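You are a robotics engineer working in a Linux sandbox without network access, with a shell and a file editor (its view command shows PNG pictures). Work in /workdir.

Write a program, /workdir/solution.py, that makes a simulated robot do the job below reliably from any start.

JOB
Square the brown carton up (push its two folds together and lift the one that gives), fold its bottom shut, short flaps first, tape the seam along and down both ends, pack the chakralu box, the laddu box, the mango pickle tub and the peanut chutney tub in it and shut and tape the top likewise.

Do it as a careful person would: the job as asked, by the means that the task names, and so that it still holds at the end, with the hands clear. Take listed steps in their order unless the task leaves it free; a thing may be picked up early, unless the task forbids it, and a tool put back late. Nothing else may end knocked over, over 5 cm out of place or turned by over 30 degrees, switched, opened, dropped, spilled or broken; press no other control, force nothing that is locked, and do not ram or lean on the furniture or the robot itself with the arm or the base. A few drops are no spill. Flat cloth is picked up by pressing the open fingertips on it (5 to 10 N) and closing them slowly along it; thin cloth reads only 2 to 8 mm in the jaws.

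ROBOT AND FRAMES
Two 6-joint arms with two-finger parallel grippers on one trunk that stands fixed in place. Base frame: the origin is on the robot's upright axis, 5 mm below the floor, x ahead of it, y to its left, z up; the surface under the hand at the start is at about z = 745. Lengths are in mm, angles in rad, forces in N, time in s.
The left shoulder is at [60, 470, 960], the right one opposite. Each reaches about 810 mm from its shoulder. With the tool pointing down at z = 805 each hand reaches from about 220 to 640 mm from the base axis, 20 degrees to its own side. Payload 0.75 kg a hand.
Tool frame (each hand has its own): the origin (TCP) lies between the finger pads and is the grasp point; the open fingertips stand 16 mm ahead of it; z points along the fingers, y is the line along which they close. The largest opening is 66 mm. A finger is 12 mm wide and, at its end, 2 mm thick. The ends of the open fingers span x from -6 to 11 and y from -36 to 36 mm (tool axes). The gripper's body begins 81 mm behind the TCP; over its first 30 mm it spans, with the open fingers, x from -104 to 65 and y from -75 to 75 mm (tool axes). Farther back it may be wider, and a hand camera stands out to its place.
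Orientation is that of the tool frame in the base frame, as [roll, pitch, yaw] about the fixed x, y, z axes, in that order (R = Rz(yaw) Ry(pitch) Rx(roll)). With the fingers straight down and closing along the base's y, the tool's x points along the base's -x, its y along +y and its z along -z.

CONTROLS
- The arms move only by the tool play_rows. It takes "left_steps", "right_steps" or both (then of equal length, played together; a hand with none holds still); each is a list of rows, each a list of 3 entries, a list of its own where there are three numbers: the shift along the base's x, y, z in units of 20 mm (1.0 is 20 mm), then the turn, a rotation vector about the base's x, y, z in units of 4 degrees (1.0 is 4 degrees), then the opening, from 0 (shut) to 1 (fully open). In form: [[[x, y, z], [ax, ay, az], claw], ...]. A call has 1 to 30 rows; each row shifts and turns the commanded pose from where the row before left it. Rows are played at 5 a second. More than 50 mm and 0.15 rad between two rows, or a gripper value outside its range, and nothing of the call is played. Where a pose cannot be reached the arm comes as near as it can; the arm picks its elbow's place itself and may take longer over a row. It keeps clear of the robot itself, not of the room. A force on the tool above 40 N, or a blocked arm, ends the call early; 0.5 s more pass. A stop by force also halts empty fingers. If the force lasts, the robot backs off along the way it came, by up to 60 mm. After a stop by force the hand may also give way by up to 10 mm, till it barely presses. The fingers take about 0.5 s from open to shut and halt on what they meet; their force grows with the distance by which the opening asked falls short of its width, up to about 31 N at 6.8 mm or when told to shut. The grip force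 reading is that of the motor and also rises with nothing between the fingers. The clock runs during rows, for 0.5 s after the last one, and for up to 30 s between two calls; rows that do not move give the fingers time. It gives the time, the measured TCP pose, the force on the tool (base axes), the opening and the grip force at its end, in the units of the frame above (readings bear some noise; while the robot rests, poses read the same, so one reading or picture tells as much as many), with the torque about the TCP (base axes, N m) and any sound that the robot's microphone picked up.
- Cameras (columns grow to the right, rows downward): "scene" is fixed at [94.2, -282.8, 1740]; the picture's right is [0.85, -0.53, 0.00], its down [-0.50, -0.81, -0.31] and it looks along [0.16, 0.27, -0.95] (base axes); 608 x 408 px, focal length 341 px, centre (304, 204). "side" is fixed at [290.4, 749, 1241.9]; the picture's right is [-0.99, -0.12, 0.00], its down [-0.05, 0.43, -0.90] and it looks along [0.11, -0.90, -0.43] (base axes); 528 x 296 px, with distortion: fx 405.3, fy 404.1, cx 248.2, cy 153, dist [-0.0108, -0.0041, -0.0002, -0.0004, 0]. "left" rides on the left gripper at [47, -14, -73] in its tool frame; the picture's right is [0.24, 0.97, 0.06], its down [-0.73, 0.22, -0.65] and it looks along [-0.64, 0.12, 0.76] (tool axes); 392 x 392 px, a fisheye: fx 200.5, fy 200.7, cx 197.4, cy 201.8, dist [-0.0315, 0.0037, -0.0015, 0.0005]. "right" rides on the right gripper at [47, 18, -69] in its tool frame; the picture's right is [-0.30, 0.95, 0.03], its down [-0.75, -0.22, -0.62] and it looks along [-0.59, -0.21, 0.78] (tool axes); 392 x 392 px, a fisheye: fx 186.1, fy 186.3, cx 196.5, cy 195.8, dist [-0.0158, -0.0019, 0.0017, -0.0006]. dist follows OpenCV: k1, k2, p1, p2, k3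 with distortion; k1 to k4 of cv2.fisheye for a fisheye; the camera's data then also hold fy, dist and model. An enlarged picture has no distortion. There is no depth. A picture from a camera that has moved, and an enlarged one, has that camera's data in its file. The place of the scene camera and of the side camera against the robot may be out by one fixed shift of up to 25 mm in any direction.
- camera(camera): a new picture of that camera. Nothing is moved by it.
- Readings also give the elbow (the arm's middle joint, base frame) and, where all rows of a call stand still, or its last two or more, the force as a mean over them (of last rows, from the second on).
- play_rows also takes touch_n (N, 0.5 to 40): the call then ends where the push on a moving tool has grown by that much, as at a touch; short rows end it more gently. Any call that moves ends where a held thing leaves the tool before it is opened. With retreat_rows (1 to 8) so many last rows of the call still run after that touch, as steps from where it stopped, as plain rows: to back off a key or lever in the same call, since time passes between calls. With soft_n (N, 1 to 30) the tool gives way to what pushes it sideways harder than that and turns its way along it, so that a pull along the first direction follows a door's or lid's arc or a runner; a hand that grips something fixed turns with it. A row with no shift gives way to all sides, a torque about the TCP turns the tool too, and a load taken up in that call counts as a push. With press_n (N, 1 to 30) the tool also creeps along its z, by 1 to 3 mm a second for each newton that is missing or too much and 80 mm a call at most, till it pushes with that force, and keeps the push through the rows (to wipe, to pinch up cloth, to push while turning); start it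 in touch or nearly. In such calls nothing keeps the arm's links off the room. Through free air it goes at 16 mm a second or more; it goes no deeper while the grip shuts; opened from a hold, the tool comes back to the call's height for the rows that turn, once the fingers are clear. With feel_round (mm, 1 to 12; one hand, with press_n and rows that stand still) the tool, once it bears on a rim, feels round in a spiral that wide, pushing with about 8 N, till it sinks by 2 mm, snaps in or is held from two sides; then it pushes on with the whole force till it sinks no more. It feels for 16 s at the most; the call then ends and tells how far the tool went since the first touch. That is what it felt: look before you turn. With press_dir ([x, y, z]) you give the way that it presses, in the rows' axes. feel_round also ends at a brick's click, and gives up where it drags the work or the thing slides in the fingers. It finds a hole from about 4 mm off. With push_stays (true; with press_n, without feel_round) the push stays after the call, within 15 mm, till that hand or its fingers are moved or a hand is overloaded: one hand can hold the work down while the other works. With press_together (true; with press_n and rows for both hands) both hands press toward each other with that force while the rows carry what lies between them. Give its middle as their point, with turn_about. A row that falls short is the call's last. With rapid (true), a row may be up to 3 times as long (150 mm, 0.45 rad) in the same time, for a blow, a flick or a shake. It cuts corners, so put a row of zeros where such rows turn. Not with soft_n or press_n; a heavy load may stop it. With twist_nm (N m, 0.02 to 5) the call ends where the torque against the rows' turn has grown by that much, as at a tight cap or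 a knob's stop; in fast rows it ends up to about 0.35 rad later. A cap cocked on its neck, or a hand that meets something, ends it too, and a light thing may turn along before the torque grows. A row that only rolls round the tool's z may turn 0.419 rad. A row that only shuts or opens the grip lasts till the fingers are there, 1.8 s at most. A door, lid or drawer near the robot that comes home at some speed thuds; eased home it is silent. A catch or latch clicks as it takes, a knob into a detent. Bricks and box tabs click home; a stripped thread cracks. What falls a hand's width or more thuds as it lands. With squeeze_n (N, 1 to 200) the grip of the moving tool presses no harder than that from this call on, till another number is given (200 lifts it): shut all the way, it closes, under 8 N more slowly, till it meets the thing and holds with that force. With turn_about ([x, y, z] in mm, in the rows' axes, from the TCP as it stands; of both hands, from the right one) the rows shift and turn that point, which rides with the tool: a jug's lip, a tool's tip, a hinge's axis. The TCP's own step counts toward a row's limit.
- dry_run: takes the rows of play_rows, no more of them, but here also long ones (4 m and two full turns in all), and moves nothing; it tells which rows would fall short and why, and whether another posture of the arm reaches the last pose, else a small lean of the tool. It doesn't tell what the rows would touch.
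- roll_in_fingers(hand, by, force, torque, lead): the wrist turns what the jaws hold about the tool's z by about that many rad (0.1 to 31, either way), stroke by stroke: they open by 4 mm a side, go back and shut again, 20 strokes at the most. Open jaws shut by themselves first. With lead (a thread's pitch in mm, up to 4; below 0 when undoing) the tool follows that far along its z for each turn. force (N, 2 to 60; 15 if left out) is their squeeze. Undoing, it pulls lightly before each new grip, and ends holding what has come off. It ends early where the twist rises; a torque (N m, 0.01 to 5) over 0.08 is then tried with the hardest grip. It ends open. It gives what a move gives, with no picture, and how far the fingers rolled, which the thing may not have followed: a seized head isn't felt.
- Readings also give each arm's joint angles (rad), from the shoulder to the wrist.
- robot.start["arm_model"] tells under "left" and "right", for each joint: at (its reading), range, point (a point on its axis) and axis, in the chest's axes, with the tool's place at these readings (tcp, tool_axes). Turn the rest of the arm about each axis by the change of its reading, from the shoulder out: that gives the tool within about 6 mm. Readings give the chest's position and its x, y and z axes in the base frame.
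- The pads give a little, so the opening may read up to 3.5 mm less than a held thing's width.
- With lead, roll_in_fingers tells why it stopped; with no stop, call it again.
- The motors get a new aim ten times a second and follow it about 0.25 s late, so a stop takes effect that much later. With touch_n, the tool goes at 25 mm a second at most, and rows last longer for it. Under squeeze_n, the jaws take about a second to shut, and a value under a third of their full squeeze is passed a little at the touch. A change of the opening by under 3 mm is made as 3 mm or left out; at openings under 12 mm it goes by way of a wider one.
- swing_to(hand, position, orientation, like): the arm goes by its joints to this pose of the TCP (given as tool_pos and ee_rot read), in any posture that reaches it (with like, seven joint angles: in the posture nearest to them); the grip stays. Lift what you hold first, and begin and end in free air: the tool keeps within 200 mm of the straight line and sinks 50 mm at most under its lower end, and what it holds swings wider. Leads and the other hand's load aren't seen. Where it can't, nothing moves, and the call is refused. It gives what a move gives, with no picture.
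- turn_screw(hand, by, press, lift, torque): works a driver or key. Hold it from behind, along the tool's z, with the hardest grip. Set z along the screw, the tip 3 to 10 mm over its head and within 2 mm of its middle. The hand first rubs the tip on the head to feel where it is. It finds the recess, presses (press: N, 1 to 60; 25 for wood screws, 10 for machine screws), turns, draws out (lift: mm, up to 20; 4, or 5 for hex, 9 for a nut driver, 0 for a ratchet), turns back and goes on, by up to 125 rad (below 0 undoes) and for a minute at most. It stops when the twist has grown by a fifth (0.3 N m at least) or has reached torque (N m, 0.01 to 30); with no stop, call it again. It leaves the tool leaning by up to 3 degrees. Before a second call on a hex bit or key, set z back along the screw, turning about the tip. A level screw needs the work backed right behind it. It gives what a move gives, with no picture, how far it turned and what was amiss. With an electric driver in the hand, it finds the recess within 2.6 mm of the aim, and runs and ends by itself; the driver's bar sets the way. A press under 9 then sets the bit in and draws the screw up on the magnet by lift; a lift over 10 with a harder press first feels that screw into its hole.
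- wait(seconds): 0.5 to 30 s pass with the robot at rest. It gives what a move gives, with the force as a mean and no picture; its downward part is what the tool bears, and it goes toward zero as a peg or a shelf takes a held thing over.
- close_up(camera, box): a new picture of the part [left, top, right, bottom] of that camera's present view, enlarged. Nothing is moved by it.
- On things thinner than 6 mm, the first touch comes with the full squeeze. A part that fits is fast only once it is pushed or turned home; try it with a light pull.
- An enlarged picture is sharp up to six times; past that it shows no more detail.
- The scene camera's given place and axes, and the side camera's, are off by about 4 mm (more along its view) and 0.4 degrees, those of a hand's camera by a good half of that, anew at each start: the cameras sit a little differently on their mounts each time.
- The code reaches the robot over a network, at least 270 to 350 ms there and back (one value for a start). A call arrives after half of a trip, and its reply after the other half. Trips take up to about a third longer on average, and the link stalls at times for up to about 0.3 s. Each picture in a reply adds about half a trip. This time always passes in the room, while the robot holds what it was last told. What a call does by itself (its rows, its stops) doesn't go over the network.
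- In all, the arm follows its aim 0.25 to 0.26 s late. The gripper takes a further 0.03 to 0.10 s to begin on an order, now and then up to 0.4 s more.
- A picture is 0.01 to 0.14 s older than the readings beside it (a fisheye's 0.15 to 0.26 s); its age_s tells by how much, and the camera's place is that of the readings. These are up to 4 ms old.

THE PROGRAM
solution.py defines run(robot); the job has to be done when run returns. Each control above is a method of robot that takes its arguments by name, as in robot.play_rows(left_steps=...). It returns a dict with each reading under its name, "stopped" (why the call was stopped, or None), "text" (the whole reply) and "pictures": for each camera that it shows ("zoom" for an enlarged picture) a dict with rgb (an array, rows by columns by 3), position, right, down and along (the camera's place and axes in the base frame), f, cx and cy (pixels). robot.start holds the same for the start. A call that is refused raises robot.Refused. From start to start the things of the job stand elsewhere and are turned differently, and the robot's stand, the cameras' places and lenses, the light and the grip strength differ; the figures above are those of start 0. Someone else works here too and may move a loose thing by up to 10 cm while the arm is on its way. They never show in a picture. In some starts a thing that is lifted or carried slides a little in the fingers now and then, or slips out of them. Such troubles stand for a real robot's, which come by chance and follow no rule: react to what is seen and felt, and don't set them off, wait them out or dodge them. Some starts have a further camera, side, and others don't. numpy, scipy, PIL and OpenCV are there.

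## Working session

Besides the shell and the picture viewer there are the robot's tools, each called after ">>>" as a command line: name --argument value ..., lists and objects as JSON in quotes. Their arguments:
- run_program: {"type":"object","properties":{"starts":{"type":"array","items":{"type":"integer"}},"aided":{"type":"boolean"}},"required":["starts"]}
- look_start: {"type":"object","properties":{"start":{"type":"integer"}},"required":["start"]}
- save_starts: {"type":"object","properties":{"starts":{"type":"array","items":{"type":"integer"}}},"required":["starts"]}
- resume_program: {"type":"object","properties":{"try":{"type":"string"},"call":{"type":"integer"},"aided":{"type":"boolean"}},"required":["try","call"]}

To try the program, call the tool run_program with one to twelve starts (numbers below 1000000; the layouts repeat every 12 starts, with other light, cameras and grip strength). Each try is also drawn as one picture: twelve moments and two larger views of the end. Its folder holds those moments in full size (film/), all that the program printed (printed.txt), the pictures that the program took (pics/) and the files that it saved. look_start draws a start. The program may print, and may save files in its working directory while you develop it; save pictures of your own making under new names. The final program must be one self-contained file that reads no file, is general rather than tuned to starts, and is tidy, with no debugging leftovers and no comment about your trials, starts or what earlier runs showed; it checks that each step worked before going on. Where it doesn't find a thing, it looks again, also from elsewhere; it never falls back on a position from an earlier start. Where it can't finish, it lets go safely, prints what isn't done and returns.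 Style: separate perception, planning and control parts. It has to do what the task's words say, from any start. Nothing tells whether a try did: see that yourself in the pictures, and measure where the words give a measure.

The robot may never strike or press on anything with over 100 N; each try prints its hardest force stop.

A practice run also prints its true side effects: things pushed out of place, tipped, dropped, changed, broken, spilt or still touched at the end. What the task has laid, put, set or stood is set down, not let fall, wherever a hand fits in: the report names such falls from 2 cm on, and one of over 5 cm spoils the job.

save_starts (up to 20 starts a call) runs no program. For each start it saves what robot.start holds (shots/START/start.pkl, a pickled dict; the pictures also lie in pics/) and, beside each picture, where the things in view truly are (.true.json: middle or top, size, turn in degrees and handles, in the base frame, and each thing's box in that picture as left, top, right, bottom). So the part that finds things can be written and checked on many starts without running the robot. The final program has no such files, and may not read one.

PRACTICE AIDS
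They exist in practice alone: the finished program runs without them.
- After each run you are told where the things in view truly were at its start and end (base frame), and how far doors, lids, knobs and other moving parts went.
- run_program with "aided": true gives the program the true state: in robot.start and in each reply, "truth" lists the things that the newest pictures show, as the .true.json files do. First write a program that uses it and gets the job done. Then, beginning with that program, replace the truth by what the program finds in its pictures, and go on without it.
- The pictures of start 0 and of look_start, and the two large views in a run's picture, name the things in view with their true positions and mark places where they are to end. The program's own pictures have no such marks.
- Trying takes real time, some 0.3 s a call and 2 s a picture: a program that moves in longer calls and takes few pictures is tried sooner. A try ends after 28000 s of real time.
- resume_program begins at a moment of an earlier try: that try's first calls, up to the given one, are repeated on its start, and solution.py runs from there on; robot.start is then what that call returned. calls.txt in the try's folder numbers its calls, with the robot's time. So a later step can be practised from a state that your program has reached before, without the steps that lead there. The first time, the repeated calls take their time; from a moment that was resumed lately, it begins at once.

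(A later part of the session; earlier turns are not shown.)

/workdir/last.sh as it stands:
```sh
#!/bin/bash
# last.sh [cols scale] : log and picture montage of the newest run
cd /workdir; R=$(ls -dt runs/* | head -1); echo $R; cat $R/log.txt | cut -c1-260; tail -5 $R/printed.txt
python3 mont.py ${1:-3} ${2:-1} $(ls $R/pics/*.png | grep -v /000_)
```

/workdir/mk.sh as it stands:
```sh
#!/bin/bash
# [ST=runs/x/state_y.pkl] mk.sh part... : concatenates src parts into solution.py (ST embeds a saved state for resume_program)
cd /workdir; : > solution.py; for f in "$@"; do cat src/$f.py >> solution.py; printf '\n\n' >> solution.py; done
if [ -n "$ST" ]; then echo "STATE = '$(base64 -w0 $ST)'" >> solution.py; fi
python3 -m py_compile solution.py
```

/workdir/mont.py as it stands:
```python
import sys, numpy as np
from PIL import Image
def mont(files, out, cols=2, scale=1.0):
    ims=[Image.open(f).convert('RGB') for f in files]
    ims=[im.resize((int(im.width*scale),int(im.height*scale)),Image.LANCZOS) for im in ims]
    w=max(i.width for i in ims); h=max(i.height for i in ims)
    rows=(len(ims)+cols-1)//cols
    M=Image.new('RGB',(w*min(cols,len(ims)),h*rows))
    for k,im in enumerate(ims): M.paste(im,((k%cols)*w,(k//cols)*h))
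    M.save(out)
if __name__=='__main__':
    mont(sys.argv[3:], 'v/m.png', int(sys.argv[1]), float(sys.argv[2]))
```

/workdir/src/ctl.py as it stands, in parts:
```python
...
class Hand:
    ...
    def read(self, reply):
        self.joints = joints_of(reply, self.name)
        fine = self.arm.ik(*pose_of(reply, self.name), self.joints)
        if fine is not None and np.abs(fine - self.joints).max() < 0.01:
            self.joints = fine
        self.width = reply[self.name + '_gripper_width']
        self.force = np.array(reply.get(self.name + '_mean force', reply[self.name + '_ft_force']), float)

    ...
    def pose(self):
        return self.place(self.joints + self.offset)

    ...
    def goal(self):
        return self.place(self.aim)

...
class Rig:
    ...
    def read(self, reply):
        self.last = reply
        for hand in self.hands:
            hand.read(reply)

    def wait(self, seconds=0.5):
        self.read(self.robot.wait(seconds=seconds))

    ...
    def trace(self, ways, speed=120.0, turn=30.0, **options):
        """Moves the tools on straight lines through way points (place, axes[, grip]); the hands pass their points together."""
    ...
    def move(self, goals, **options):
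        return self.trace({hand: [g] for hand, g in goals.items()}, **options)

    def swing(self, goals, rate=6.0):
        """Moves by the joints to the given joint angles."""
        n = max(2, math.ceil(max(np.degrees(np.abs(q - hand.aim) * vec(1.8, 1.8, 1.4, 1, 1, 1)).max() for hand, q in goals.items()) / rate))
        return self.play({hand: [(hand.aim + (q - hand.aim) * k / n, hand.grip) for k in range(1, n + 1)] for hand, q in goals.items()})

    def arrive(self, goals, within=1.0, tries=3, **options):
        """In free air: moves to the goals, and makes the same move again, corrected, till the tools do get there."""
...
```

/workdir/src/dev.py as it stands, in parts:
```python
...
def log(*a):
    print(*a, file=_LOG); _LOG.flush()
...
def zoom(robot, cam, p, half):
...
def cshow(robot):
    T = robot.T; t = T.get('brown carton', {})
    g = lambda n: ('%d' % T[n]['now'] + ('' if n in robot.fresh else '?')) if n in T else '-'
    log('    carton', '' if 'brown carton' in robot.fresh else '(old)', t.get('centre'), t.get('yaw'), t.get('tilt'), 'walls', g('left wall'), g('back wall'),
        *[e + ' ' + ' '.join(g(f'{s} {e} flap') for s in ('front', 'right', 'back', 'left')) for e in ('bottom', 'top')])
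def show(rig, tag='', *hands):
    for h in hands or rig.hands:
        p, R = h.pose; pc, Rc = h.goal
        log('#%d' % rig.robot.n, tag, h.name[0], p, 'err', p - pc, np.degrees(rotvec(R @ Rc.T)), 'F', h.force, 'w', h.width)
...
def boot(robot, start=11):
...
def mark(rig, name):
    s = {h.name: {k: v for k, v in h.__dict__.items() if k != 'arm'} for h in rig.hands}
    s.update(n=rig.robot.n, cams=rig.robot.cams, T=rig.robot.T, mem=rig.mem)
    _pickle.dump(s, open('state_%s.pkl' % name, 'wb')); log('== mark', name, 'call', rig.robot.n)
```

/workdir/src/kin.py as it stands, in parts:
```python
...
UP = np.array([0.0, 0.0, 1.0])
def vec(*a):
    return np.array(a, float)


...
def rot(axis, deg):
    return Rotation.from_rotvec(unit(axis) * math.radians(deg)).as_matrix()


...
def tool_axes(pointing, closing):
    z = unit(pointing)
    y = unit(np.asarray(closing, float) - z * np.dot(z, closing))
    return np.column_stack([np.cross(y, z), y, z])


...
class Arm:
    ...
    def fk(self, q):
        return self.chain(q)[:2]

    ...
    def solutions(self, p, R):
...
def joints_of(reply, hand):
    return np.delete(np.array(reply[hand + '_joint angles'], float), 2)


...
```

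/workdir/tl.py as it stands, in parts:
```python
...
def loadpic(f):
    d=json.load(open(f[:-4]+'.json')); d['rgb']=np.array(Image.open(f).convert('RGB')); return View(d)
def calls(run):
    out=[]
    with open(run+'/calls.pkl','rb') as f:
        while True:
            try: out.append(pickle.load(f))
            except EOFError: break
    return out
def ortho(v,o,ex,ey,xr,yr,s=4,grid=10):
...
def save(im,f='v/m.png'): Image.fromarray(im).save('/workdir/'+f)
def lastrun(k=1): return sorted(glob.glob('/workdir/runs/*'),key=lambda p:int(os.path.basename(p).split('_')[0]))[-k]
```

>>> run_program --starts '[11]' --aided true

```text
start 11: the program ran to its end; ended at 46 s after 22 calls; force stops 0; side effects: parcel right is still touched; parcel back is still touched; parcel left is still touched; pc laddu is still touched; picture: runs/017_start11/film.png
truly, at the start (base frame, mm): brown carton middle [446.0, 51.0, 744.0], turned -79.0 degrees; chakralu box middle [569.0, 262.0, 762.0], turned -157.0 degrees; brown carton inside top [402.0, 43.0, 820.0], turned -79.0 degrees; laddu box middle [435.0, 315.0, 760.0], turned -155.0 degrees; mango pickle tub middle [531.0, -264.0, 761.0], turned -56.0 degrees; peanut chutney tub middle [350.0, -313.0, 761.0], turned -83.0 degrees; brown carton back bottom flap middle [386.0, -113.0, 753.0], turned to 0.0 degrees (shut 90.0, open 0.0); brown carton back wall middle [474.0, -96.0, 753.0], turned to 178.0 degrees (shut 90.0, open 0.0); brown carton left bottom flap middle [356.0, 70.0, 750.0], turned to 0.0 degrees (shut 90.0, open 0.0); brown carton front bottom flap middle [359.0, 35.0, 744.0], turned to 0.0 degrees (shut 90.0, open 0.0); brown carton left wall middle [440.0, 85.0, 750.0],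 turned to 2.0 degrees (shut 90.0, open 0.0); brown carton back top flap middle [561.0, -80.0, 753.0], turned to 0.0 degrees (shut 90.0, open 0.0); brown carton left top flap middle [523.0, 101.0, 750.0], turned to 0.0 degrees (shut 90.0, open 0.0); brown carton front top flap middle [533.0, 67.0, 744.0], turned to 0.0 degrees (shut 90.0, open 0.0); red tape gun middle [482.0, -432.0, 771.0], turned -3.0 degrees
truly, at the end (base frame, mm): brown carton middle [449.0, 46.0, 750.0], turned -79.0 degrees; chakralu box middle [569.0, 262.0, 762.0], turned -157.0 degrees; brown carton inside top [406.0, 33.0, 827.0], turned -79.0 degrees; laddu box middle [439.0, 317.0, 759.0], turned -154.0 degrees; mango pickle tub middle [534.0, -264.0, 761.0], turned -56.0 degrees; peanut chutney tub middle [350.0, -313.0, 761.0], turned -83.0 degrees; brown carton left wall middle [434.0, 122.0, 826.0], turned to 66.2 degrees (shut 90.0, open 0.0); brown carton right wall middle [476.0, -97.0, 811.0], turned to 66.2 degrees (shut 90.0, open 0.0); brown carton left bottom flap middle [351.0, 106.0, 826.0], turned to 0.0 degrees (shut 90.0, open 0.0); brown carton right bottom flap middle [393.0, -113.0, 811.0], turned to -0.0 degrees (shut 90.0, open 0.0); brown carton back wall middle [462.0, -21.0, 887.0], turned to 113.8 degrees (shut 90.0, open 0.0); brown carton left top flap middle [517.0, 138.0, 826.0], turned to 0.0 degrees (shut 90.0, open 0.0); brown carton right top flap middle [560.0, -80.0, 811.0], turned to -0.0 degrees (shut 90.0, open 0.0); brown carton back bottom flap middle [374.0, -38.0, 887.0], turned to 0.0 degrees (shut 90.0, open 0.0); brown carton front bottom flap middle [361.0, 29.0, 750.0], turned to 0.0 degrees (shut 90.0, open 0.0); brown carton back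 top flap middle [549.0, -4.0, 887.0], turned to 0.0 degrees (shut 90.0, open 0.0)
truly, parts that move: brown carton back bottom flap turns from 90 (shut) to 0 (open) degrees: 0 at the start, 0 to 0 on the way, 0 at the end; brown carton back wall turns from 90 (shut) to 0 (open) degrees: 178 at the start, 86 to 178 on the way, 113.8 at the end; brown carton left bottom flap turns from 90 (shut) to 0 (open) degrees: 0 at the start, 0 to 0 on the way, 0 at the end; brown carton front bottom flap turns from 90 (shut) to 0 (open) degrees: 0 at the start, 0 to 0 on the way, 0 at the end; brown carton left wall turns from 90 (shut) to 0 (open) degrees: 2 at the start, 2 to 94 on the way, 66.2 at the end; brown carton back top flap turns from 90 (shut) to 0 (open) degrees: 0 at the start, 0 to 0 on the way, 0 at the end; brown carton left top flap turns from 90 (shut) to 0 (open) degrees: 0 at the start, 0 to 0 on the way, 0 at the end; brown carton front top flap turns from 90 (shut) to 0 (open) degrees: 0 at the start, 0 to 0.2 on the way, 0.2 at the end
```

```bash
cd /workdir && ./last.sh 4 0.7
```

```text
runs/017_start11
level [-116.   -15.     1.9] [-8.4  6.1  5.2] [265.3 -15.    5.9] [-7.3 -2.6  2.1]
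touch [-110.8  -14.8   -0.1] [-9.6  9.7  6.4] [260.4 -13.2   8.4] [-9.1 -7.8  4.2]
squeezed [-108.    -8.2   -0.1] [-16.8  26.6  14.1] [262.7  -6.   18.1] [  1.5 -19.3  -6.2]
    carton  [454.0, 50.0, 744.0] -79.0 0 walls 6 174 bottom 0 - 0 0 top 0 - 0 0
arc 20 [-109.5  -10.9    0.1] [ 7.9 -0.4 -7.2] [255.6 -12.2  52.8] [ 2.  -7.5 -6.6]
    carton  [450.0, 51.0, 749.0] -80.0 3 walls 12 168 bottom 0 0 0 0 top 0 - 0 0
arc 50 [-110.3  -14.5    2.3] [ 3.   0.7 -0.3] [208.8 -12.6 120.1] [ 1.9 -3.5 -6.8]
    carton  [447.0, 50.0, 746.0] -79.0 0 walls 49 130 bottom 0 0 0 0 top 0 - 0 0
arc 75 [-107.2  -14.7    9.2] [-0.9  0.4 18.9] [154.1 -13.5 149.2] [-12.  -10.1   0.6]
    carton  [447.0, 47.0, 749.0] -79.0 2 walls 77 102 bottom 0 0 0 0 top 0 - 0 0
arc 90 [-105.4  -14.1   13.4] [-3.2  0.6 21.7] [115.6 -13.5 154.3] [-11.6 -11.1  -1.1]
    carton  [448.0, 46.0, 751.0] -79.0 4 walls 94 86 bottom 0 0 0 0 top 0 - 0 0
== mark sq call 16
back [-105.1  -14.    13.6] [-1.6 -1.3 19. ] [143.7 -13.6 150.9] [14.   8.  -0.7]
    carton  [448.0, 46.0, 751.0] -79.0 4 walls 83 96 bottom 0 0 0 0 top 0 - 0 0
back [-105.1  -14.    13.6] [-1.9 -0.5 18.3] [183.9 -12.6 136.1] [14.3  6.3 -1.6]
    carton  [449.0, 46.0, 750.0] -79.0 3 walls 66 113 bottom 0 0 0 0 top 0 - 0 0
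later [-105.3  -14.1   13.3] [-1.3 -1.3 17.3] [183.9 -12.6 136. ] [13.6  6.3 -1. ]
    carton  [449.0, 46.0, 750.0] -79.0 3 walls 66 113 bottom 0 0 0 0 top 0 - 0 0
```

View /workdir/v/m.png

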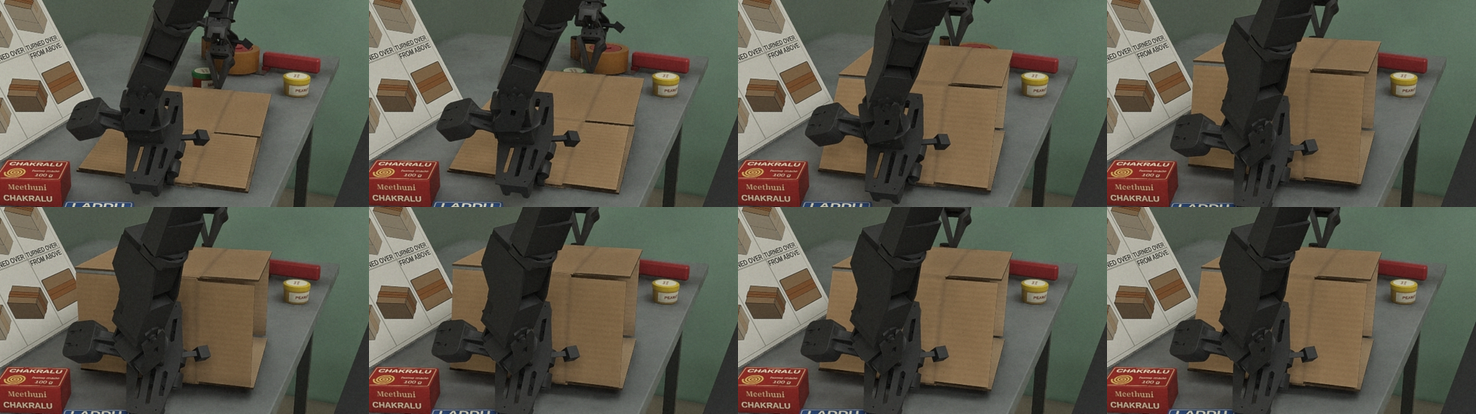

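```bash
cd /workdir && cat > src/e1.py <<'EOF'
def run(robot):
    robot, rig = boot(robot); L, Rt = rig.hands
    F = rot(UP, -79.4); o = vec(446, 51, 741.8); u, v = F[:, 0], F[:, 1]
    dz = {-1: 0.35, 1: 2.96}
    def tip(pu, pz, side, lean=30):
        d = -side * u * math.sin(math.radians(lean)) - UP * math.cos(math.radians(lean))
        R = tool_axes(d, -u)
        return o + u * pu - 15 * v + UP * (pz + dz[side]) - d * 16, R, 0.0
    def where(tag):
        log(tag, *[x for h, s in ((L, -1), (Rt, 1)) for x in (F.T @ (h.pose[0] + 16 * h.pose[1][:, 2] - o) - UP * dz[s], h.force)])
    def look(tag):
        where(tag); zoom(robot, 'side', o + u * 50 + 70 * UP, 170); cshow(robot)
    rig.move({L: tip(-128, 80, -1), Rt: tip(274, 80, 1)})
    zl, zr = 2, 7.5
    rig.move({L: tip(-128, zl, -1), Rt: tip(274, zr, 1)}, speed=60)
    rig.arrive({L: tip(-116, zl, -1), Rt: tip(265, zr, 1)}, speed=20, within=0.5); where('level')
    rig.move({L: tip(-108, zl, -1), Rt: tip(255, zr, 1)}, speed=20); where('touch')
    rig.move({L: tip(-95, zl, -1), Rt: tip(232, zr + 12, 1)}, speed=20); where('squeezed')
    def arc(t, extra=0):
        s = np.interp(t, [5, 20, 50, 80], [28, 16, 6, 0]); a = math.radians(t); r = 150 - np.interp(t, [50, 75], [0, 8]) + extra
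        return tip(110 + r * math.cos(a) + 1.5 - s, r * math.sin(a) + 4, 1, np.interp(t, [50, 90], [30, 10]))
    def stop(t):
        return tip(-111 + np.interp(t, [5, 20, 50, 80], [16, 8, 2, 0]), zl, -1)
    ts = np.arange(10, 76, 5)
    rig.trace({Rt: [arc(a) for a in ts], L: [stop(a) for a in ts]}, speed=40); look('arc 75')
    rig.trace({L: [tip(-150, 30, -1), tip(-260, 120, -1)]}); look('left off')
    mark(rig, 'sq')
    rig.trace({Rt: [arc(a) for a in range(80, 126, 5)]}, speed=40); look('125')
    rig.trace({Rt: [arc(125, 15), arc(115, 20), arc(110, 50)]}, speed=40); look('off')
    rig.wait(10); look('later')
EOF
./mk.sh kin cam model ctl dev e1
```

```text
(no output)
```

>>> run_program --starts '[11]' --aided true

```text
start 11: the program crashed; ended at 25 s after 11 calls; force stops 0; side effects: none; picture: runs/018_start11/film.png
truly, at the start (base frame, mm): brown carton middle [446.0, 51.0, 744.0], turned -79.0 degrees; chakralu box middle [569.0, 262.0, 762.0], turned -157.0 degrees; brown carton inside top [402.0, 43.0, 820.0], turned -79.0 degrees; laddu box middle [435.0, 315.0, 760.0], turned -155.0 degrees; mango pickle tub middle [531.0, -264.0, 761.0], turned -56.0 degrees; peanut chutney tub middle [350.0, -313.0, 761.0], turned -83.0 degrees; brown carton back bottom flap middle [386.0, -113.0, 753.0], turned to 0.0 degrees (shut 90.0, open 0.0); brown carton back wall middle [474.0, -96.0, 753.0], turned to 178.0 degrees (shut 90.0, open 0.0); brown carton left bottom flap middle [356.0, 70.0, 750.0], turned to 0.0 degrees (shut 90.0, open 0.0); brown carton front bottom flap middle [359.0, 35.0, 744.0], turned to 0.0 degrees (shut 90.0, open 0.0); brown carton left wall middle [440.0, 85.0, 750.0], turned to 2.0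 degrees (shut 90.0, open 0.0); brown carton back top flap middle [561.0, -80.0, 753.0], turned to 0.0 degrees (shut 90.0, open 0.0); brown carton left top flap middle [523.0, 101.0, 750.0], turned to 0.0 degrees (shut 90.0, open 0.0); brown carton front top flap middle [533.0, 67.0, 744.0], turned to 0.0 degrees (shut 90.0, open 0.0); red tape gun middle [482.0, -432.0, 771.0], turned -3.0 degrees
truly, at the end (base frame, mm): brown carton middle [430.0, 92.0, 744.0], turned -80.0 degrees; chakralu box middle [570.0, 266.0, 762.0], turned -160.0 degrees; brown carton inside top [386.0, 85.0, 820.0], turned -80.0 degrees; laddu box middle [435.0, 315.0, 760.0], turned -155.0 degrees; mango pickle tub middle [533.0, -264.0, 761.0], turned -56.0 degrees; peanut chutney tub middle [350.0, -313.0, 761.0], turned -83.0 degrees; brown carton back wall middle [454.0, -42.0, 808.0], turned to 156.1 degrees (shut 90.0, open 0.0); brown carton right wall middle [462.0, -84.0, 774.0], turned to 23.9 degrees (shut 90.0, open 0.0); brown carton back bottom flap middle [367.0, -58.0, 808.0], turned to 0.0 degrees (shut 90.0, open 0.0); brown carton back top flap middle [542.0, -27.0, 808.0], turned to 0.0 degrees (shut 90.0, open 0.0); brown carton right bottom flap middle [378.0, -99.0, 774.0], turned to -0.0 degrees (shut 90.0, open 0.0); brown carton left wall middle [422.0, 134.0, 778.0], turned to 23.9 degrees (shut 90.0, open 0.0); brown carton left bottom flap middle [339.0, 119.0, 778.0], turned to 0.0 degrees (shut 90.0, open 0.0); brown carton left top flap middle [506.0, 149.0, 778.0], turned to 0.1 degrees (shut 90.0, open 0.0); brown carton front bottom flap middle [343.0, 77.0, 744.0], turned to 1.2 degrees (shut 90.0, open 0.0); brown carton front top flap middle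 [517.0, 108.0, 744.0], turned to 1.0 degrees (shut 90.0, open 0.0)
truly, parts that move: brown carton back bottom flap turns from 90 (shut) to 0 (open) degrees: 0 at the start, 0 to 0 on the way, 0 at the end; brown carton back wall turns from 90 (shut) to 0 (open) degrees: 178 at the start, 105 to 178 on the way, 156.1 at the end; brown carton left bottom flap turns from 90 (shut) to 0 (open) degrees: 0 at the start, 0 to 0 on the way, 0 at the end; brown carton front bottom flap turns from 90 (shut) to 0 (open) degrees: 0 at the start, 0 to 1.2 on the way, 1.2 at the end; brown carton left wall turns from 90 (shut) to 0 (open) degrees: 2 at the start, 2 to 75 on the way, 23.9 at the end; brown carton back top flap turns from 90 (shut) to 0 (open) degrees: 0 at the start, 0 to 0 on the way, 0 at the end; brown carton left top flap turns from 90 (shut) to 0 (open) degrees: 0 at the start, 0 to 0.1 on the way, 0.1 at the end; brown carton front top flap turns from 90 (shut) to 0 (open) degrees: 0 at the start, 0 to 1 on the way, 1 at the end
Traceback (most recent call last):
  File "solution.py", line 482, in run
    rig.trace({Rt: [arc(a) for a in range(80, 126, 5)]}, speed=40); look('125')
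    ~~~~~~~~~^^^^^^^^^^^^^^^^^^^^^^^^^^^^^^^^^^^^^^^^^^^^^^^^^^^^^
  File "solution.py", line 346, in trace
    raise Failed('the %s hand cannot reach %s' % (hand.name, np.round(end[0])))
<run_path>.Failed: the right hand cannot reach [437.  16. 881.]
```

```bash
cd /workdir && ./last.sh 5 0.6
```

```text
runs/018_start11
level [-115.3  -15.5    2.1] [-8.4  6.   4.3] [265.  -16.5   5.6] [-6.7 -3.2  1.9]
touch [-111.   -13.9   -0.1] [-9.5 10.6  5.6] [260.5 -14.4   7. ] [-8.4 -8.   3.9]
squeezed [-107.7   -7.7   -0.2] [-16.9  24.8  12.2] [262.7  -7.   15.9] [  2.4 -18.1  -7.8]
arc 75 [-112.3  -12.7    0.9] [ 8.7 -5.1 -9.8] [152.4 -12.2 147.3] [-12.2 -11.8   3.5]
    carton  [448.0, 51.0, 745.0] -79.0 1 walls 75 105 bottom 0 0 0 0 top 0 - 0 0
left off [-259.2  -14.1  121.9] [10.7 -2.4 -4. ] [148.6 -15.1 142.7] [-9.6 -7.3  0.8]
    carton  [430.0, 92.0, 744.0] -80.0 0 walls 23 156 bottom 1 0 0 0 top 1 - 0 0
== mark sq call 11
    rig.trace({Rt: [arc(a) for a in range(80, 126, 5)]}, speed=40); look('125')
    ~~~~~~~~~^^^^^^^^^^^^^^^^^^^^^^^^^^^^^^^^^^^^^^^^^^^^^^^^^^^^^
  File "solution.py", line 346, in trace
    raise Failed('the %s hand cannot reach %s' % (hand.name, np.round(end[0])))
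<run_path>.Failed: the right hand cannot reach [437.  16. 881.]
```

View /workdir/v/m.png

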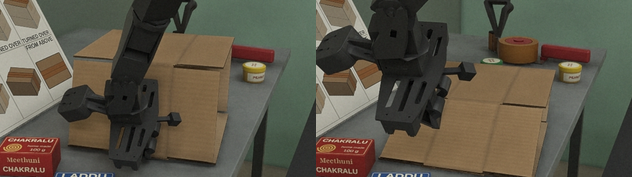

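```bash
cd /workdir && python3 - <<'EOF'
from tl import *
ims=[]
for i in range(12):
    v=loadpic(f'shots/{i}/pics/000_scene.png'); T={t['name']:t for t in json.load(open(f'shots/{i}/pics/000_scene.true.json'))['things']}
    z=T['brown carton']['centre'][2]-2
    im=ortho(v,vec(0,0,z),vec(0,-1,0),vec(1,0,0),(-600,750),(100,900),s=0.36,grid=0)
    for x in range(200,900,100):
        for y in range(-500,701,100): cv2.circle(im,(int((y+600)*.36),int((900-x)*.36)),2 if y==0 and x==400 else 0,(0,255,255),-1)
    cv2.putText(im,str(i),(3,14),0,0.5,(255,255,0)); ims.append(im)
save(np.vstack([np.hstack(ims[k:k+3]) for k in range(0,12,3)]))
EOF
```

```text
Traceback (most recent call last):
  File "<stdin>", line 5, in <module>
KeyError: 'brown carton'
```

View /workdir/v/m.png

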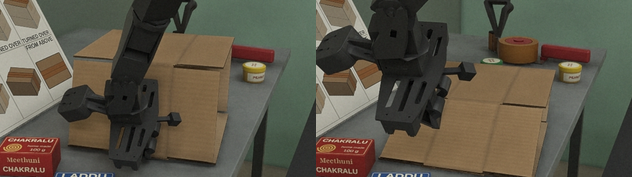

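```bash
cd /workdir && cat >> tl.py <<'EOF'
def truths(i):
    T={}
    for f in glob.glob(f'/workdir/shots/{i}/pics/*.true.json'):
        for t in json.load(open(f))['things']: T[t['name'].replace('brown carton ','')]=t
    return T
EOF
python3 - <<'EOF'
from tl import *
ims=[]
for i in range(12):
    v=loadpic(f'shots/{i}/pics/000_scene.png'); T=truths(i)
    z=T['back wall']['centre'][2]-11
    im=ortho(v,vec(0,0,z),vec(0,-1,0),vec(1,0,0),(-600,750),(100,900),s=0.36,grid=0)
    for x in range(200,900,100):
        for y in range(-500,701,100): cv2.circle(im,(int((y+600)*.36),int((900-x)*.36)),2 if y==0 and x==400 else 0,(0,255,255),-1)
    cv2.putText(im,str(i),(3,14),0,0.5,(255,255,0)); ims.append(im)
save(np.vstack([np.hstack(ims[k:k+3]) for k in range(0,12,3)]))
EOF
```

```text
(no output)
```

View /workdir/v/m.png

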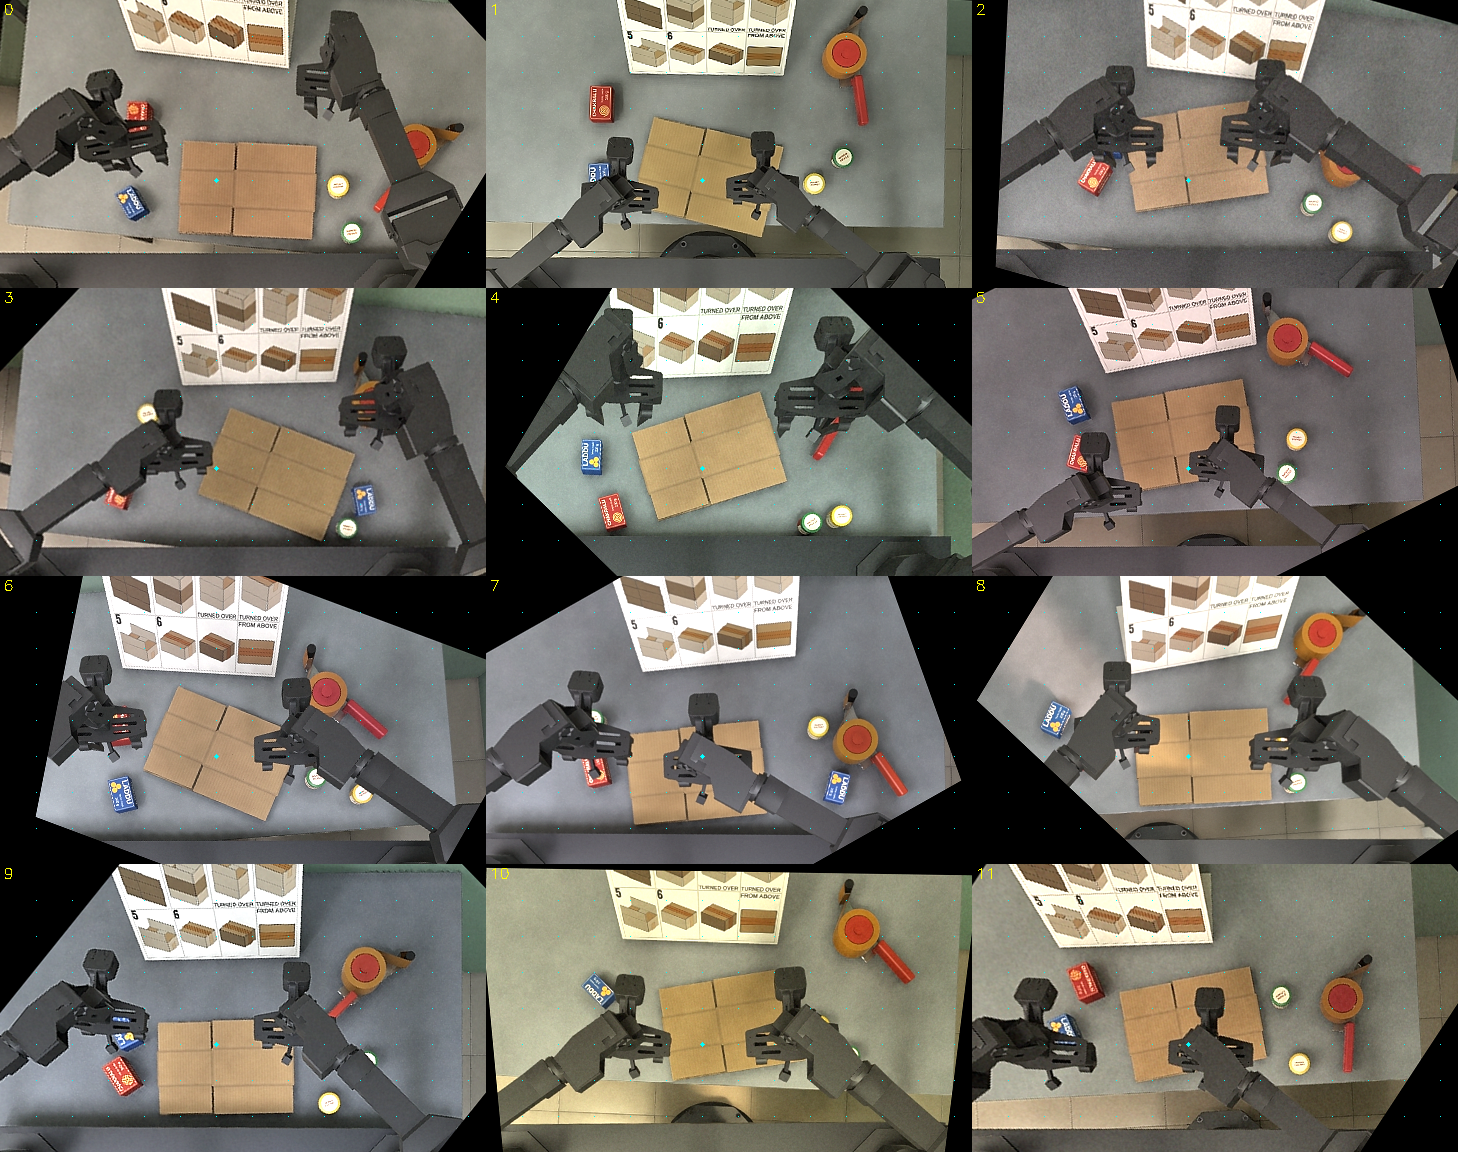

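```bash
cd /workdir && python3 - <<'EOF'
s=open('src/e1.py').read()
a=s.index('    def arc(')
s=s[:a]+'''    def arc(t, down=0):
        s = np.interp(t, [5, 20, 50, 80], [28, 16, 6, 0]); a = math.radians(t)
        return tip(shift(t) + 110 + 150 * math.cos(a) + 1.5 - s, 150 * math.sin(a) + 3 - down, 1)
    shift = lambda t: np.interp(t, [30, 80], [0, 60])
    def stop(t):
        return tip(shift(t) - 111 + np.interp(t, [5, 20, 50, 80], [16, 8, 2, 0]), zl, -1, np.interp(t, [30, 80], [30, 37]))
    ts = np.arange(10, 86, 5)
    rig.trace({Rt: [arc(a) for a in ts], L: [stop(a) for a in ts]}, speed=40); look('arc 85')
    rig.move({Rt: arc(85, 18)}, speed=40); where('pressed')
    rig.trace({L: [tip(-90, 30, -1), tip(-220, 120, -1)]}); look('left off')
    mark(rig, 'sq')
    rig.trace({Rt: [arc(a, np.interp(a, [95, 115], [18, 6])) for a in range(90, 126, 5)]}, speed=40); look('125')
    rig.trace({Rt: [arc(a, -6) for a in (125, 120, 115, 110, 105, 100)] + [arc(100, -30)]}, speed=30); look('off')
    rig.wait(10); look('later')
    mark(rig, 'open')
'''
open('src/e1.py','w').write(s)
EOF
./mk.sh kin cam model ctl dev e1
```

```text
(no output)
```

>>> run_program --starts '[11]' --aided true

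```text
start 11: the program ran to its end; ended at 48 s after 18 calls; force stops 0; side effects: none; picture: runs/019_start11/film.png
truly, at the start (base frame, mm): brown carton middle [446.0, 51.0, 744.0], turned -79.0 degrees; chakralu box middle [569.0, 262.0, 762.0], turned -157.0 degrees; brown carton inside top [402.0, 43.0, 820.0], turned -79.0 degrees; laddu box middle [435.0, 315.0, 760.0], turned -155.0 degrees; mango pickle tub middle [531.0, -264.0, 761.0], turned -56.0 degrees; peanut chutney tub middle [350.0, -313.0, 761.0], turned -83.0 degrees; brown carton back bottom flap middle [386.0, -113.0, 753.0], turned to 0.0 degrees (shut 90.0, open 0.0); brown carton back wall middle [474.0, -96.0, 753.0], turned to 178.0 degrees (shut 90.0, open 0.0); brown carton left bottom flap middle [356.0, 70.0, 750.0], turned to 0.0 degrees (shut 90.0, open 0.0); brown carton front bottom flap middle [359.0, 35.0, 744.0], turned to 0.0 degrees (shut 90.0, open 0.0); brown carton left wall middle [440.0, 85.0, 750.0], turned to 2.0 degrees (shut 90.0, open 0.0); brown carton back top flap middle [561.0, -80.0, 753.0], turned to 0.0 degrees (shut 90.0, open 0.0); brown carton left top flap middle [523.0, 101.0, 750.0], turned to 0.0 degrees (shut 90.0, open 0.0); brown carton front top flap middle [533.0, 67.0, 744.0], turned to 0.0 degrees (shut 90.0, open 0.0); red tape gun middle [482.0, -432.0, 771.0], turned -3.0 degrees
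truly, at the end (base frame, mm): brown carton middle [451.0, 19.0, 744.0], turned -80.0 degrees; chakralu box middle [569.0, 262.0, 762.0], turned -157.0 degrees; brown carton inside top [407.0, 11.0, 820.0], turned -80.0 degrees; laddu box middle [435.0, 315.0, 760.0], turned -155.0 degrees; mango pickle tub middle [534.0, -264.0, 761.0], turned -56.0 degrees; peanut chutney tub middle [350.0, -313.0, 761.0], turned -83.0 degrees; brown carton back wall middle [461.0, -40.0, 885.0], turned to 113.7 degrees (shut 90.0, open 0.0); brown carton back bottom flap middle [373.0, -55.0, 885.0], turned to 0.0 degrees (shut 90.0, open 0.0); brown carton right wall middle [475.0, -121.0, 813.0], turned to 66.3 degrees (shut 90.0, open 0.0); brown carton back top flap middle [548.0, -25.0, 885.0], turned to 0.0 degrees (shut 90.0, open 0.0); brown carton right bottom flap middle [391.0, -135.0, 813.0], turned to -0.0 degrees (shut 90.0, open 0.0); brown carton left wall middle [437.0, 100.0, 815.0], turned to 66.3 degrees (shut 90.0, open 0.0); brown carton left bottom flap middle [353.0, 85.0, 815.0], turned to 0.0 degrees (shut 90.0, open 0.0); brown carton left top flap middle [521.0, 114.0, 815.0], turned to 0.0 degrees (shut 90.0, open 0.0); brown carton front bottom flap middle [363.0, 4.0, 744.0], turned to 0.0 degrees (shut 90.0, open 0.0); brown carton front top flap middle [538.0, 34.0, 744.0], turned to 0.0 degrees (shut 90.0, open 0.0)
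truly, parts that move: brown carton back bottom flap turns from 90 (shut) to 0 (open) degrees: 0 at the start, 0 to 0 on the way, 0 at the end; brown carton back wall turns from 90 (shut) to 0 (open) degrees: 178 at the start, 55.1 to 178 on the way, 113.7 at the end; brown carton left bottom flap turns from 90 (shut) to 0 (open) degrees: 0 at the start, 0 to 0 on the way, 0 at the end; brown carton front bottom flap turns from 90 (shut) to 0 (open) degrees: 0 at the start, 0 to 0 on the way, 0 at the end; brown carton left wall turns from 90 (shut) to 0 (open) degrees: 2 at the start, 2 to 124.9 on the way, 66.3 at the end; brown carton back top flap turns from 90 (shut) to 0 (open) degrees: 0 at the start, 0 to 0 on the way, 0 at the end; brown carton left top flap turns from 90 (shut) to 0 (open) degrees: 0 at the start, 0 to 0 on the way, 0 at the end; brown carton front top flap turns from 90 (shut) to 0 (open) degrees: 0 at the start, 0 to 0 on the way, 0 at the end
```

```bash
cd /workdir && ./last.sh 5 0.6
```

```text
runs/019_start11
level [-116.1  -15.2    2.2] [-7.8  6.   5.3] [265.6 -15.5   6.6] [-6.8 -2.9  2.5]
touch [-110.8  -13.8    0. ] [-9.5  9.6  5.8] [260.3 -13.1   8.2] [-8.6 -7.4  3.7]
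squeezed [-108.1   -7.6   -0.1] [-18.7  28.1  15.5] [262.5  -5.8  17.8] [  1.  -19.3  -6.6]
arc 85 [-52.5 -15.4   0.3] [-9.2  8.1  5. ] [189.  -14.7 156.1] [-11.6  -9.1   0.1]
    carton  [456.0, -8.0, 746.0] -79.0 1 walls 82 97 bottom 0 0 0 0 top 0 0 0? 0
pressed [-52.3 -15.7   0.2] [-8.8  9.5  4.7] [181.8 -13.2 152.8] [-0.9 -3.  16.1]
left off [-218.8  -14.6  121.4] [10.3 -3.1 -3.4] [181.6 -13.  153. ] [-2.9 -3.3 16.5]
    carton  [457.0, -7.0, 744.0] -78.0 0 walls 85 94 bottom 0 0 0 0 top 0 0? 0 0
== mark sq call 12
125 [-219.8  -14.6  121.8] [ 9.4 -3.9 -3.5] [ 84.5 -14.1 128.4] [-10.1  -8.6   3.8]
    carton  [458.0, -7.0, 744.0] -78.0 0 walls 124 55 bottom 0 0 0 0 top 0 0? 0 0
off [-219.8  -14.6  121.8] [ 9.6 -4.7 -4.3] [147.3 -15.  183.9] [ 0.2  0.4 -6.3]
    carton  [451.0, 19.0, 744.0] -80.0 0 walls 66 113 bottom 0 0 0 0 top 0 0? 0 0
later [-219.8  -14.6  121.8] [ 9.9 -4.1 -4.2] [147.3 -15.  184.1] [ 0.4  0.8 -6.5]
    carton  [451.0, 19.0, 744.0] -80.0 0 walls 66 113 bottom 0 0 0 0 top 0 0? 0 0
== mark open call 18
```

View /workdir/v/m.png

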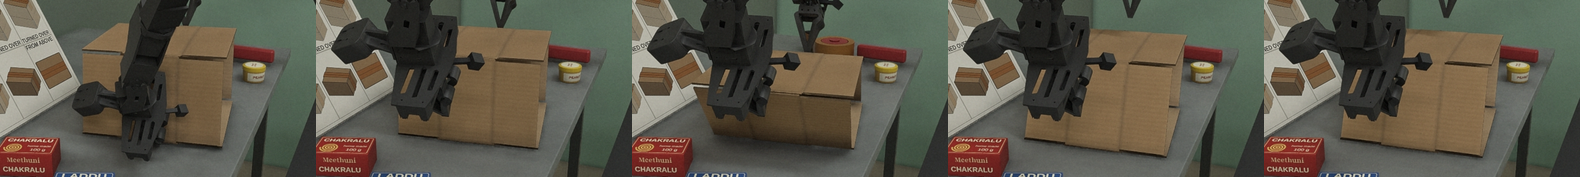

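```bash
cd /workdir && cp src/e1.py src/e_sq.py && python3 - <<'EOF'
s=open('src/e1.py').read()
a=s.index('    rig.move({L: tip(-128, 80'); b=s.index('    def arc('); c=s.index('    ts = np.arange')
s=s[:a]+s[b:c]+'''    rig.trace({Rt: [arc(a, np.interp(a, [95, 115], [18, 6])) for a in range(90, 151, 5)]}, speed=40); look('150')
    rig.trace({Rt: [arc(a, 2) for a in range(145, 69, -5)]}, speed=30); look('off')
    rig.move({Rt: tip(240, 180, 1)})
    rig.wait(10); look('later')
    mark(rig, 'open')
'''
open('src/e1.py','w').write(s)
EOF
ST=runs/019_start11/state_sq.pkl ./mk.sh kin cam model ctl dev e1
```

```text
(no output)
```

>>> resume_program --try "019_start11" --call 12 --aided true

```text
start 11: the program ran to its end; ended at 58 s after 8 calls; force stops 0; side effects: none; picture: runs/020_start11/film.png
truly, at the start (base frame, mm): brown carton middle [446.0, 51.0, 744.0], turned -79.0 degrees; chakralu box middle [569.0, 262.0, 762.0], turned -157.0 degrees; brown carton inside top [402.0, 43.0, 820.0], turned -79.0 degrees; laddu box middle [435.0, 315.0, 760.0], turned -155.0 degrees; mango pickle tub middle [531.0, -264.0, 761.0], turned -56.0 degrees; peanut chutney tub middle [350.0, -313.0, 761.0], turned -83.0 degrees; brown carton back bottom flap middle [386.0, -113.0, 753.0], turned to 0.0 degrees (shut 90.0, open 0.0); brown carton back wall middle [474.0, -96.0, 753.0], turned to 178.0 degrees (shut 90.0, open 0.0); brown carton left bottom flap middle [356.0, 70.0, 750.0], turned to 0.0 degrees (shut 90.0, open 0.0); brown carton front bottom flap middle [359.0, 35.0, 744.0], turned to 0.0 degrees (shut 90.0, open 0.0); brown carton left wall middle [440.0, 85.0, 750.0], turned to 2.0 degrees (shut 90.0, open 0.0);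 brown carton back top flap middle [561.0, -80.0, 753.0], turned to 0.0 degrees (shut 90.0, open 0.0); brown carton left top flap middle [523.0, 101.0, 750.0], turned to 0.0 degrees (shut 90.0, open 0.0); brown carton front top flap middle [533.0, 67.0, 744.0], turned to 0.0 degrees (shut 90.0, open 0.0); red tape gun middle [482.0, -432.0, 771.0], turned -3.0 degrees
truly, at the end (base frame, mm): brown carton middle [459.0, -5.0, 744.0], turned -79.0 degrees; chakralu box middle [569.0, 262.0, 762.0], turned -157.0 degrees; brown carton inside top [415.0, -13.0, 820.0], turned -79.0 degrees; laddu box middle [435.0, 315.0, 760.0], turned -155.0 degrees; mango pickle tub middle [534.0, -264.0, 761.0], turned -56.0 degrees; peanut chutney tub middle [350.0, -313.0, 761.0], turned -83.0 degrees; brown carton right wall middle [481.0, -118.0, 820.0], turned to 87.3 degrees (shut 90.0, open 0.0); brown carton right bottom flap middle [398.0, -134.0, 820.0], turned to -0.0 degrees (shut 90.0, open 0.0); brown carton right top flap middle [564.0, -102.0, 820.0], turned to -0.0 degrees (shut 90.0, open 0.0); brown carton left wall middle [438.0, 101.0, 821.0], turned to 87.3 degrees (shut 90.0, open 0.0); brown carton back wall middle [460.0, -12.0, 897.0], turned to 92.7 degrees (shut 90.0, open 0.0); brown carton left bottom flap middle [355.0, 85.0, 821.0], turned to 0.0 degrees (shut 90.0, open 0.0); brown carton back bottom flap middle [373.0, -29.0, 897.0], turned to 0.0 degrees (shut 90.0, open 0.0); brown carton left top flap middle [522.0, 118.0, 821.0], turned to 0.0 degrees (shut 90.0, open 0.0); brown carton back top flap middle [548.0, 5.0, 897.0], turned to 0.0 degrees (shut 90.0, open 0.0); brown carton front bottom flap middle [372.0, -22.0, 744.0], turned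 to 0.0 degrees (shut 90.0, open 0.0)
truly, parts that move: brown carton back bottom flap turns from 90 (shut) to 0 (open) degrees: 0 at the start, 0 to 0 on the way, 0 at the end; brown carton back wall turns from 90 (shut) to 0 (open) degrees: 178 at the start, 45 to 178 on the way, 92.7 at the end; brown carton left bottom flap turns from 90 (shut) to 0 (open) degrees: 0 at the start, 0 to 0 on the way, 0 at the end; brown carton front bottom flap turns from 90 (shut) to 0 (open) degrees: 0 at the start, 0 to 0 on the way, 0 at the end; brown carton left wall turns from 90 (shut) to 0 (open) degrees: 2 at the start, 2 to 135 on the way, 87.3 at the end; brown carton back top flap turns from 90 (shut) to 0 (open) degrees: 0 at the start, 0 to 0 on the way, 0 at the end; brown carton left top flap turns from 90 (shut) to 0 (open) degrees: 0 at the start, 0 to 0 on the way, 0 at the end; brown carton front top flap turns from 90 (shut) to 0 (open) degrees: 0 at the start, 0 to 0 on the way, 0 at the end
```

```bash
cd /workdir && ./last.sh 5 0.6
```

```text
runs/020_start11
150 [-219.5  -14.6  122. ] [10.3 -3.8 -4.6] [ 42.2  -0.3 111.5] [-10.1 -16.2  20.3]
    carton  [458.0, 15.0, 744.0] -79.0 0 walls 135 45 bottom 0 0 0 0 top 0 0? 0 0
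off [-219.5  -14.6  122. ] [10.  -4.3 -4.1] [210.3 -15.2 144.3] [13.8  6.6 -1.2]
    carton  [459.0, -5.0, 744.0] -79.0 0 walls 87 92 bottom 0 0 0 0 top 0 0? 0 0
later [-219.6  -14.5  122. ] [ 9.8 -4.  -4.2] [241.9 -15.8 183.4] [ 0.   0.9 -6.3]
    carton  [459.0, -5.0, 744.0] -79.0 0 walls 87 92 bottom 0 0 0 0 top 0? 0? 0 0
== mark open call 20
```

```bash
cd /workdir
cat > src/e1.py <<'EOF'
def run(robot):
    robot, rig = boot(robot); L, Rt = rig.hands
    p = vec(450, -20, 1030)
    for c in ((1, 0, 0), (0, 0, 1)):
        R = tool_axes((0, 1, 0), c)
        if R[2, 0] > 0.5: R = R @ rot(UP, 180)
        q = max(Rt.arm.solutions(p - Rt.base, R), key=lambda q: -np.abs(q - Rt.aim).sum())
        Rt.grip = 1.0
        rig.move({Rt: (Rt.goal[0] * vec(1, 1, 0) + UP * 1040, Rt.goal[1])})
        rig.swing({Rt: q}); show(rig, '', Rt); log(np.degrees(q), np.degrees(Rt.joints))
        zoom(robot, 'scene', p - R[:, 2] * 110, 170)
EOF
ST=runs/020_start11/state_open.pkl ./mk.sh kin cam model ctl dev e1
```

```text
(no output)
```

>>> resume_program --try "020_start11" --call 20 --aided true

```text
start 11: the program ran to its end; ended at 71 s after 6 calls; force stops 0; side effects: none; picture: runs/021_start11/film.png
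truly, at the start (base frame, mm): brown carton middle [446.0, 51.0, 744.0], turned -79.0 degrees; chakralu box middle [569.0, 262.0, 762.0], turned -157.0 degrees; brown carton inside top [402.0, 43.0, 820.0], turned -79.0 degrees; laddu box middle [435.0, 315.0, 760.0], turned -155.0 degrees; mango pickle tub middle [531.0, -264.0, 761.0], turned -56.0 degrees; peanut chutney tub middle [350.0, -313.0, 761.0], turned -83.0 degrees; brown carton back bottom flap middle [386.0, -113.0, 753.0], turned to 0.0 degrees (shut 90.0, open 0.0); brown carton back wall middle [474.0, -96.0, 753.0], turned to 178.0 degrees (shut 90.0, open 0.0); brown carton left bottom flap middle [356.0, 70.0, 750.0], turned to 0.0 degrees (shut 90.0, open 0.0); brown carton front bottom flap middle [359.0, 35.0, 744.0], turned to 0.0 degrees (shut 90.0, open 0.0); brown carton left wall middle [440.0, 85.0, 750.0], turned to 2.0 degrees (shut 90.0, open 0.0); brown carton back top flap middle [561.0, -80.0, 753.0], turned to 0.0 degrees (shut 90.0, open 0.0); brown carton left top flap middle [523.0, 101.0, 750.0], turned to 0.0 degrees (shut 90.0, open 0.0); brown carton front top flap middle [533.0, 67.0, 744.0], turned to 0.0 degrees (shut 90.0, open 0.0); red tape gun middle [482.0, -432.0, 771.0], turned -3.0 degrees
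truly, at the end (base frame, mm): brown carton middle [459.0, -5.0, 744.0], turned -79.0 degrees; chakralu box middle [569.0, 262.0, 762.0], turned -157.0 degrees; brown carton inside top [415.0, -13.0, 820.0], turned -79.0 degrees; laddu box middle [435.0, 315.0, 760.0], turned -155.0 degrees; mango pickle tub middle [534.0, -264.0, 761.0], turned -56.0 degrees; peanut chutney tub middle [350.0, -313.0, 761.0], turned -83.0 degrees; brown carton back wall middle [460.0, -12.0, 897.0], turned to 92.7 degrees (shut 90.0, open 0.0); brown carton back bottom flap middle [373.0, -29.0, 897.0], turned to 0.0 degrees (shut 90.0, open 0.0); brown carton back top flap middle [548.0, 5.0, 897.0], turned to 0.0 degrees (shut 90.0, open 0.0); brown carton left wall middle [438.0, 101.0, 821.0], turned to 87.3 degrees (shut 90.0, open 0.0); brown carton left bottom flap middle [355.0, 85.0, 821.0], turned to 0.0 degrees (shut 90.0, open 0.0); brown carton left top flap middle [522.0, 118.0, 821.0], turned to 0.0 degrees (shut 90.0, open 0.0); brown carton right wall middle [481.0, -118.0, 820.0], turned to 87.3 degrees (shut 90.0, open 0.0); brown carton right bottom flap middle [398.0, -134.0, 820.0], turned to -0.0 degrees (shut 90.0, open 0.0); brown carton right top flap middle [564.0, -102.0, 820.0], turned to -0.0 degrees (shut 90.0, open 0.0); brown carton front bottom flap middle [372.0, -22.0, 744.0], turned to 0.0 degrees (shut 90.0, open 0.0)
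truly, parts that move: brown carton back bottom flap turns from 90 (shut) to 0 (open) degrees: 0 at the start, 0 to 0 on the way, 0 at the end; brown carton back wall turns from 90 (shut) to 0 (open) degrees: 178 at the start, 45 to 178 on the way, 92.7 at the end; brown carton left bottom flap turns from 90 (shut) to 0 (open) degrees: 0 at the start, 0 to 0 on the way, 0 at the end; brown carton front bottom flap turns from 90 (shut) to 0 (open) degrees: 0 at the start, 0 to 0 on the way, 0 at the end; brown carton left wall turns from 90 (shut) to 0 (open) degrees: 2 at the start, 2 to 135 on the way, 87.3 at the end; brown carton back top flap turns from 90 (shut) to 0 (open) degrees: 0 at the start, 0 to 0 on the way, 0 at the end; brown carton left top flap turns from 90 (shut) to 0 (open) degrees: 0 at the start, 0 to 0 on the way, 0 at the end; brown carton front top flap turns from 90 (shut) to 0 (open) degrees: 0 at the start, 0 to 0 on the way, 0 at the end
```

```bash
cd /workdir && cat runs/021*/log.txt; python3 - <<'EOF'
from tl import *
r=lastrun(); C=calls(r); fs=sorted(glob.glob(r+'/pics/*zoom*.png')); ims=[]; k=0
for n,name,kw,d in C:
    if 'right_joint angles' in d: q=joints_of(d,'right')+np.radians([.1,-.6,0,.7,-.9,1.4])
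    if name=='close_up':
        p,R=Arm('right').fk(q); v=loadpic(fs[k]); print(v.origin,p)
        ims.append(ortho(v,p,R[:,2],R[:,1-k],(-290,50),(-140,110),s=2.2,grid=10)); k+=1
save(np.hstack(ims))
EOF
```

```text
#22  r [ 448.9  -21.7 1033.8] err [-1.1 -1.7  3.8] [ 0.  -0.1  0.2] F [ 0.7 -1.   3.9] w 65.9
[  32.8   31.4   89.   108.1   62.1 -125. ] [  32.6   31.4   89.3  107.    63.2 -126. ]
#25  r [ 448.1  -20.8 1033.5] err [-1.9 -0.8  3.5] [ 0.5 -0.2  0.3] F [-0.5  0.9  3.5] w 65.9
[ 32.8  31.4  89.  108.1  62.1 -35. ] [ 32.7  31.7  89.3 107.6  63.6 -36.6]
[ 102.7  802.9 1129.4] [ 450.5  -18.7 1036.4]
[ 219.2 -253.6 1732.7] [ 449.8  -17.7 1035.8]
```

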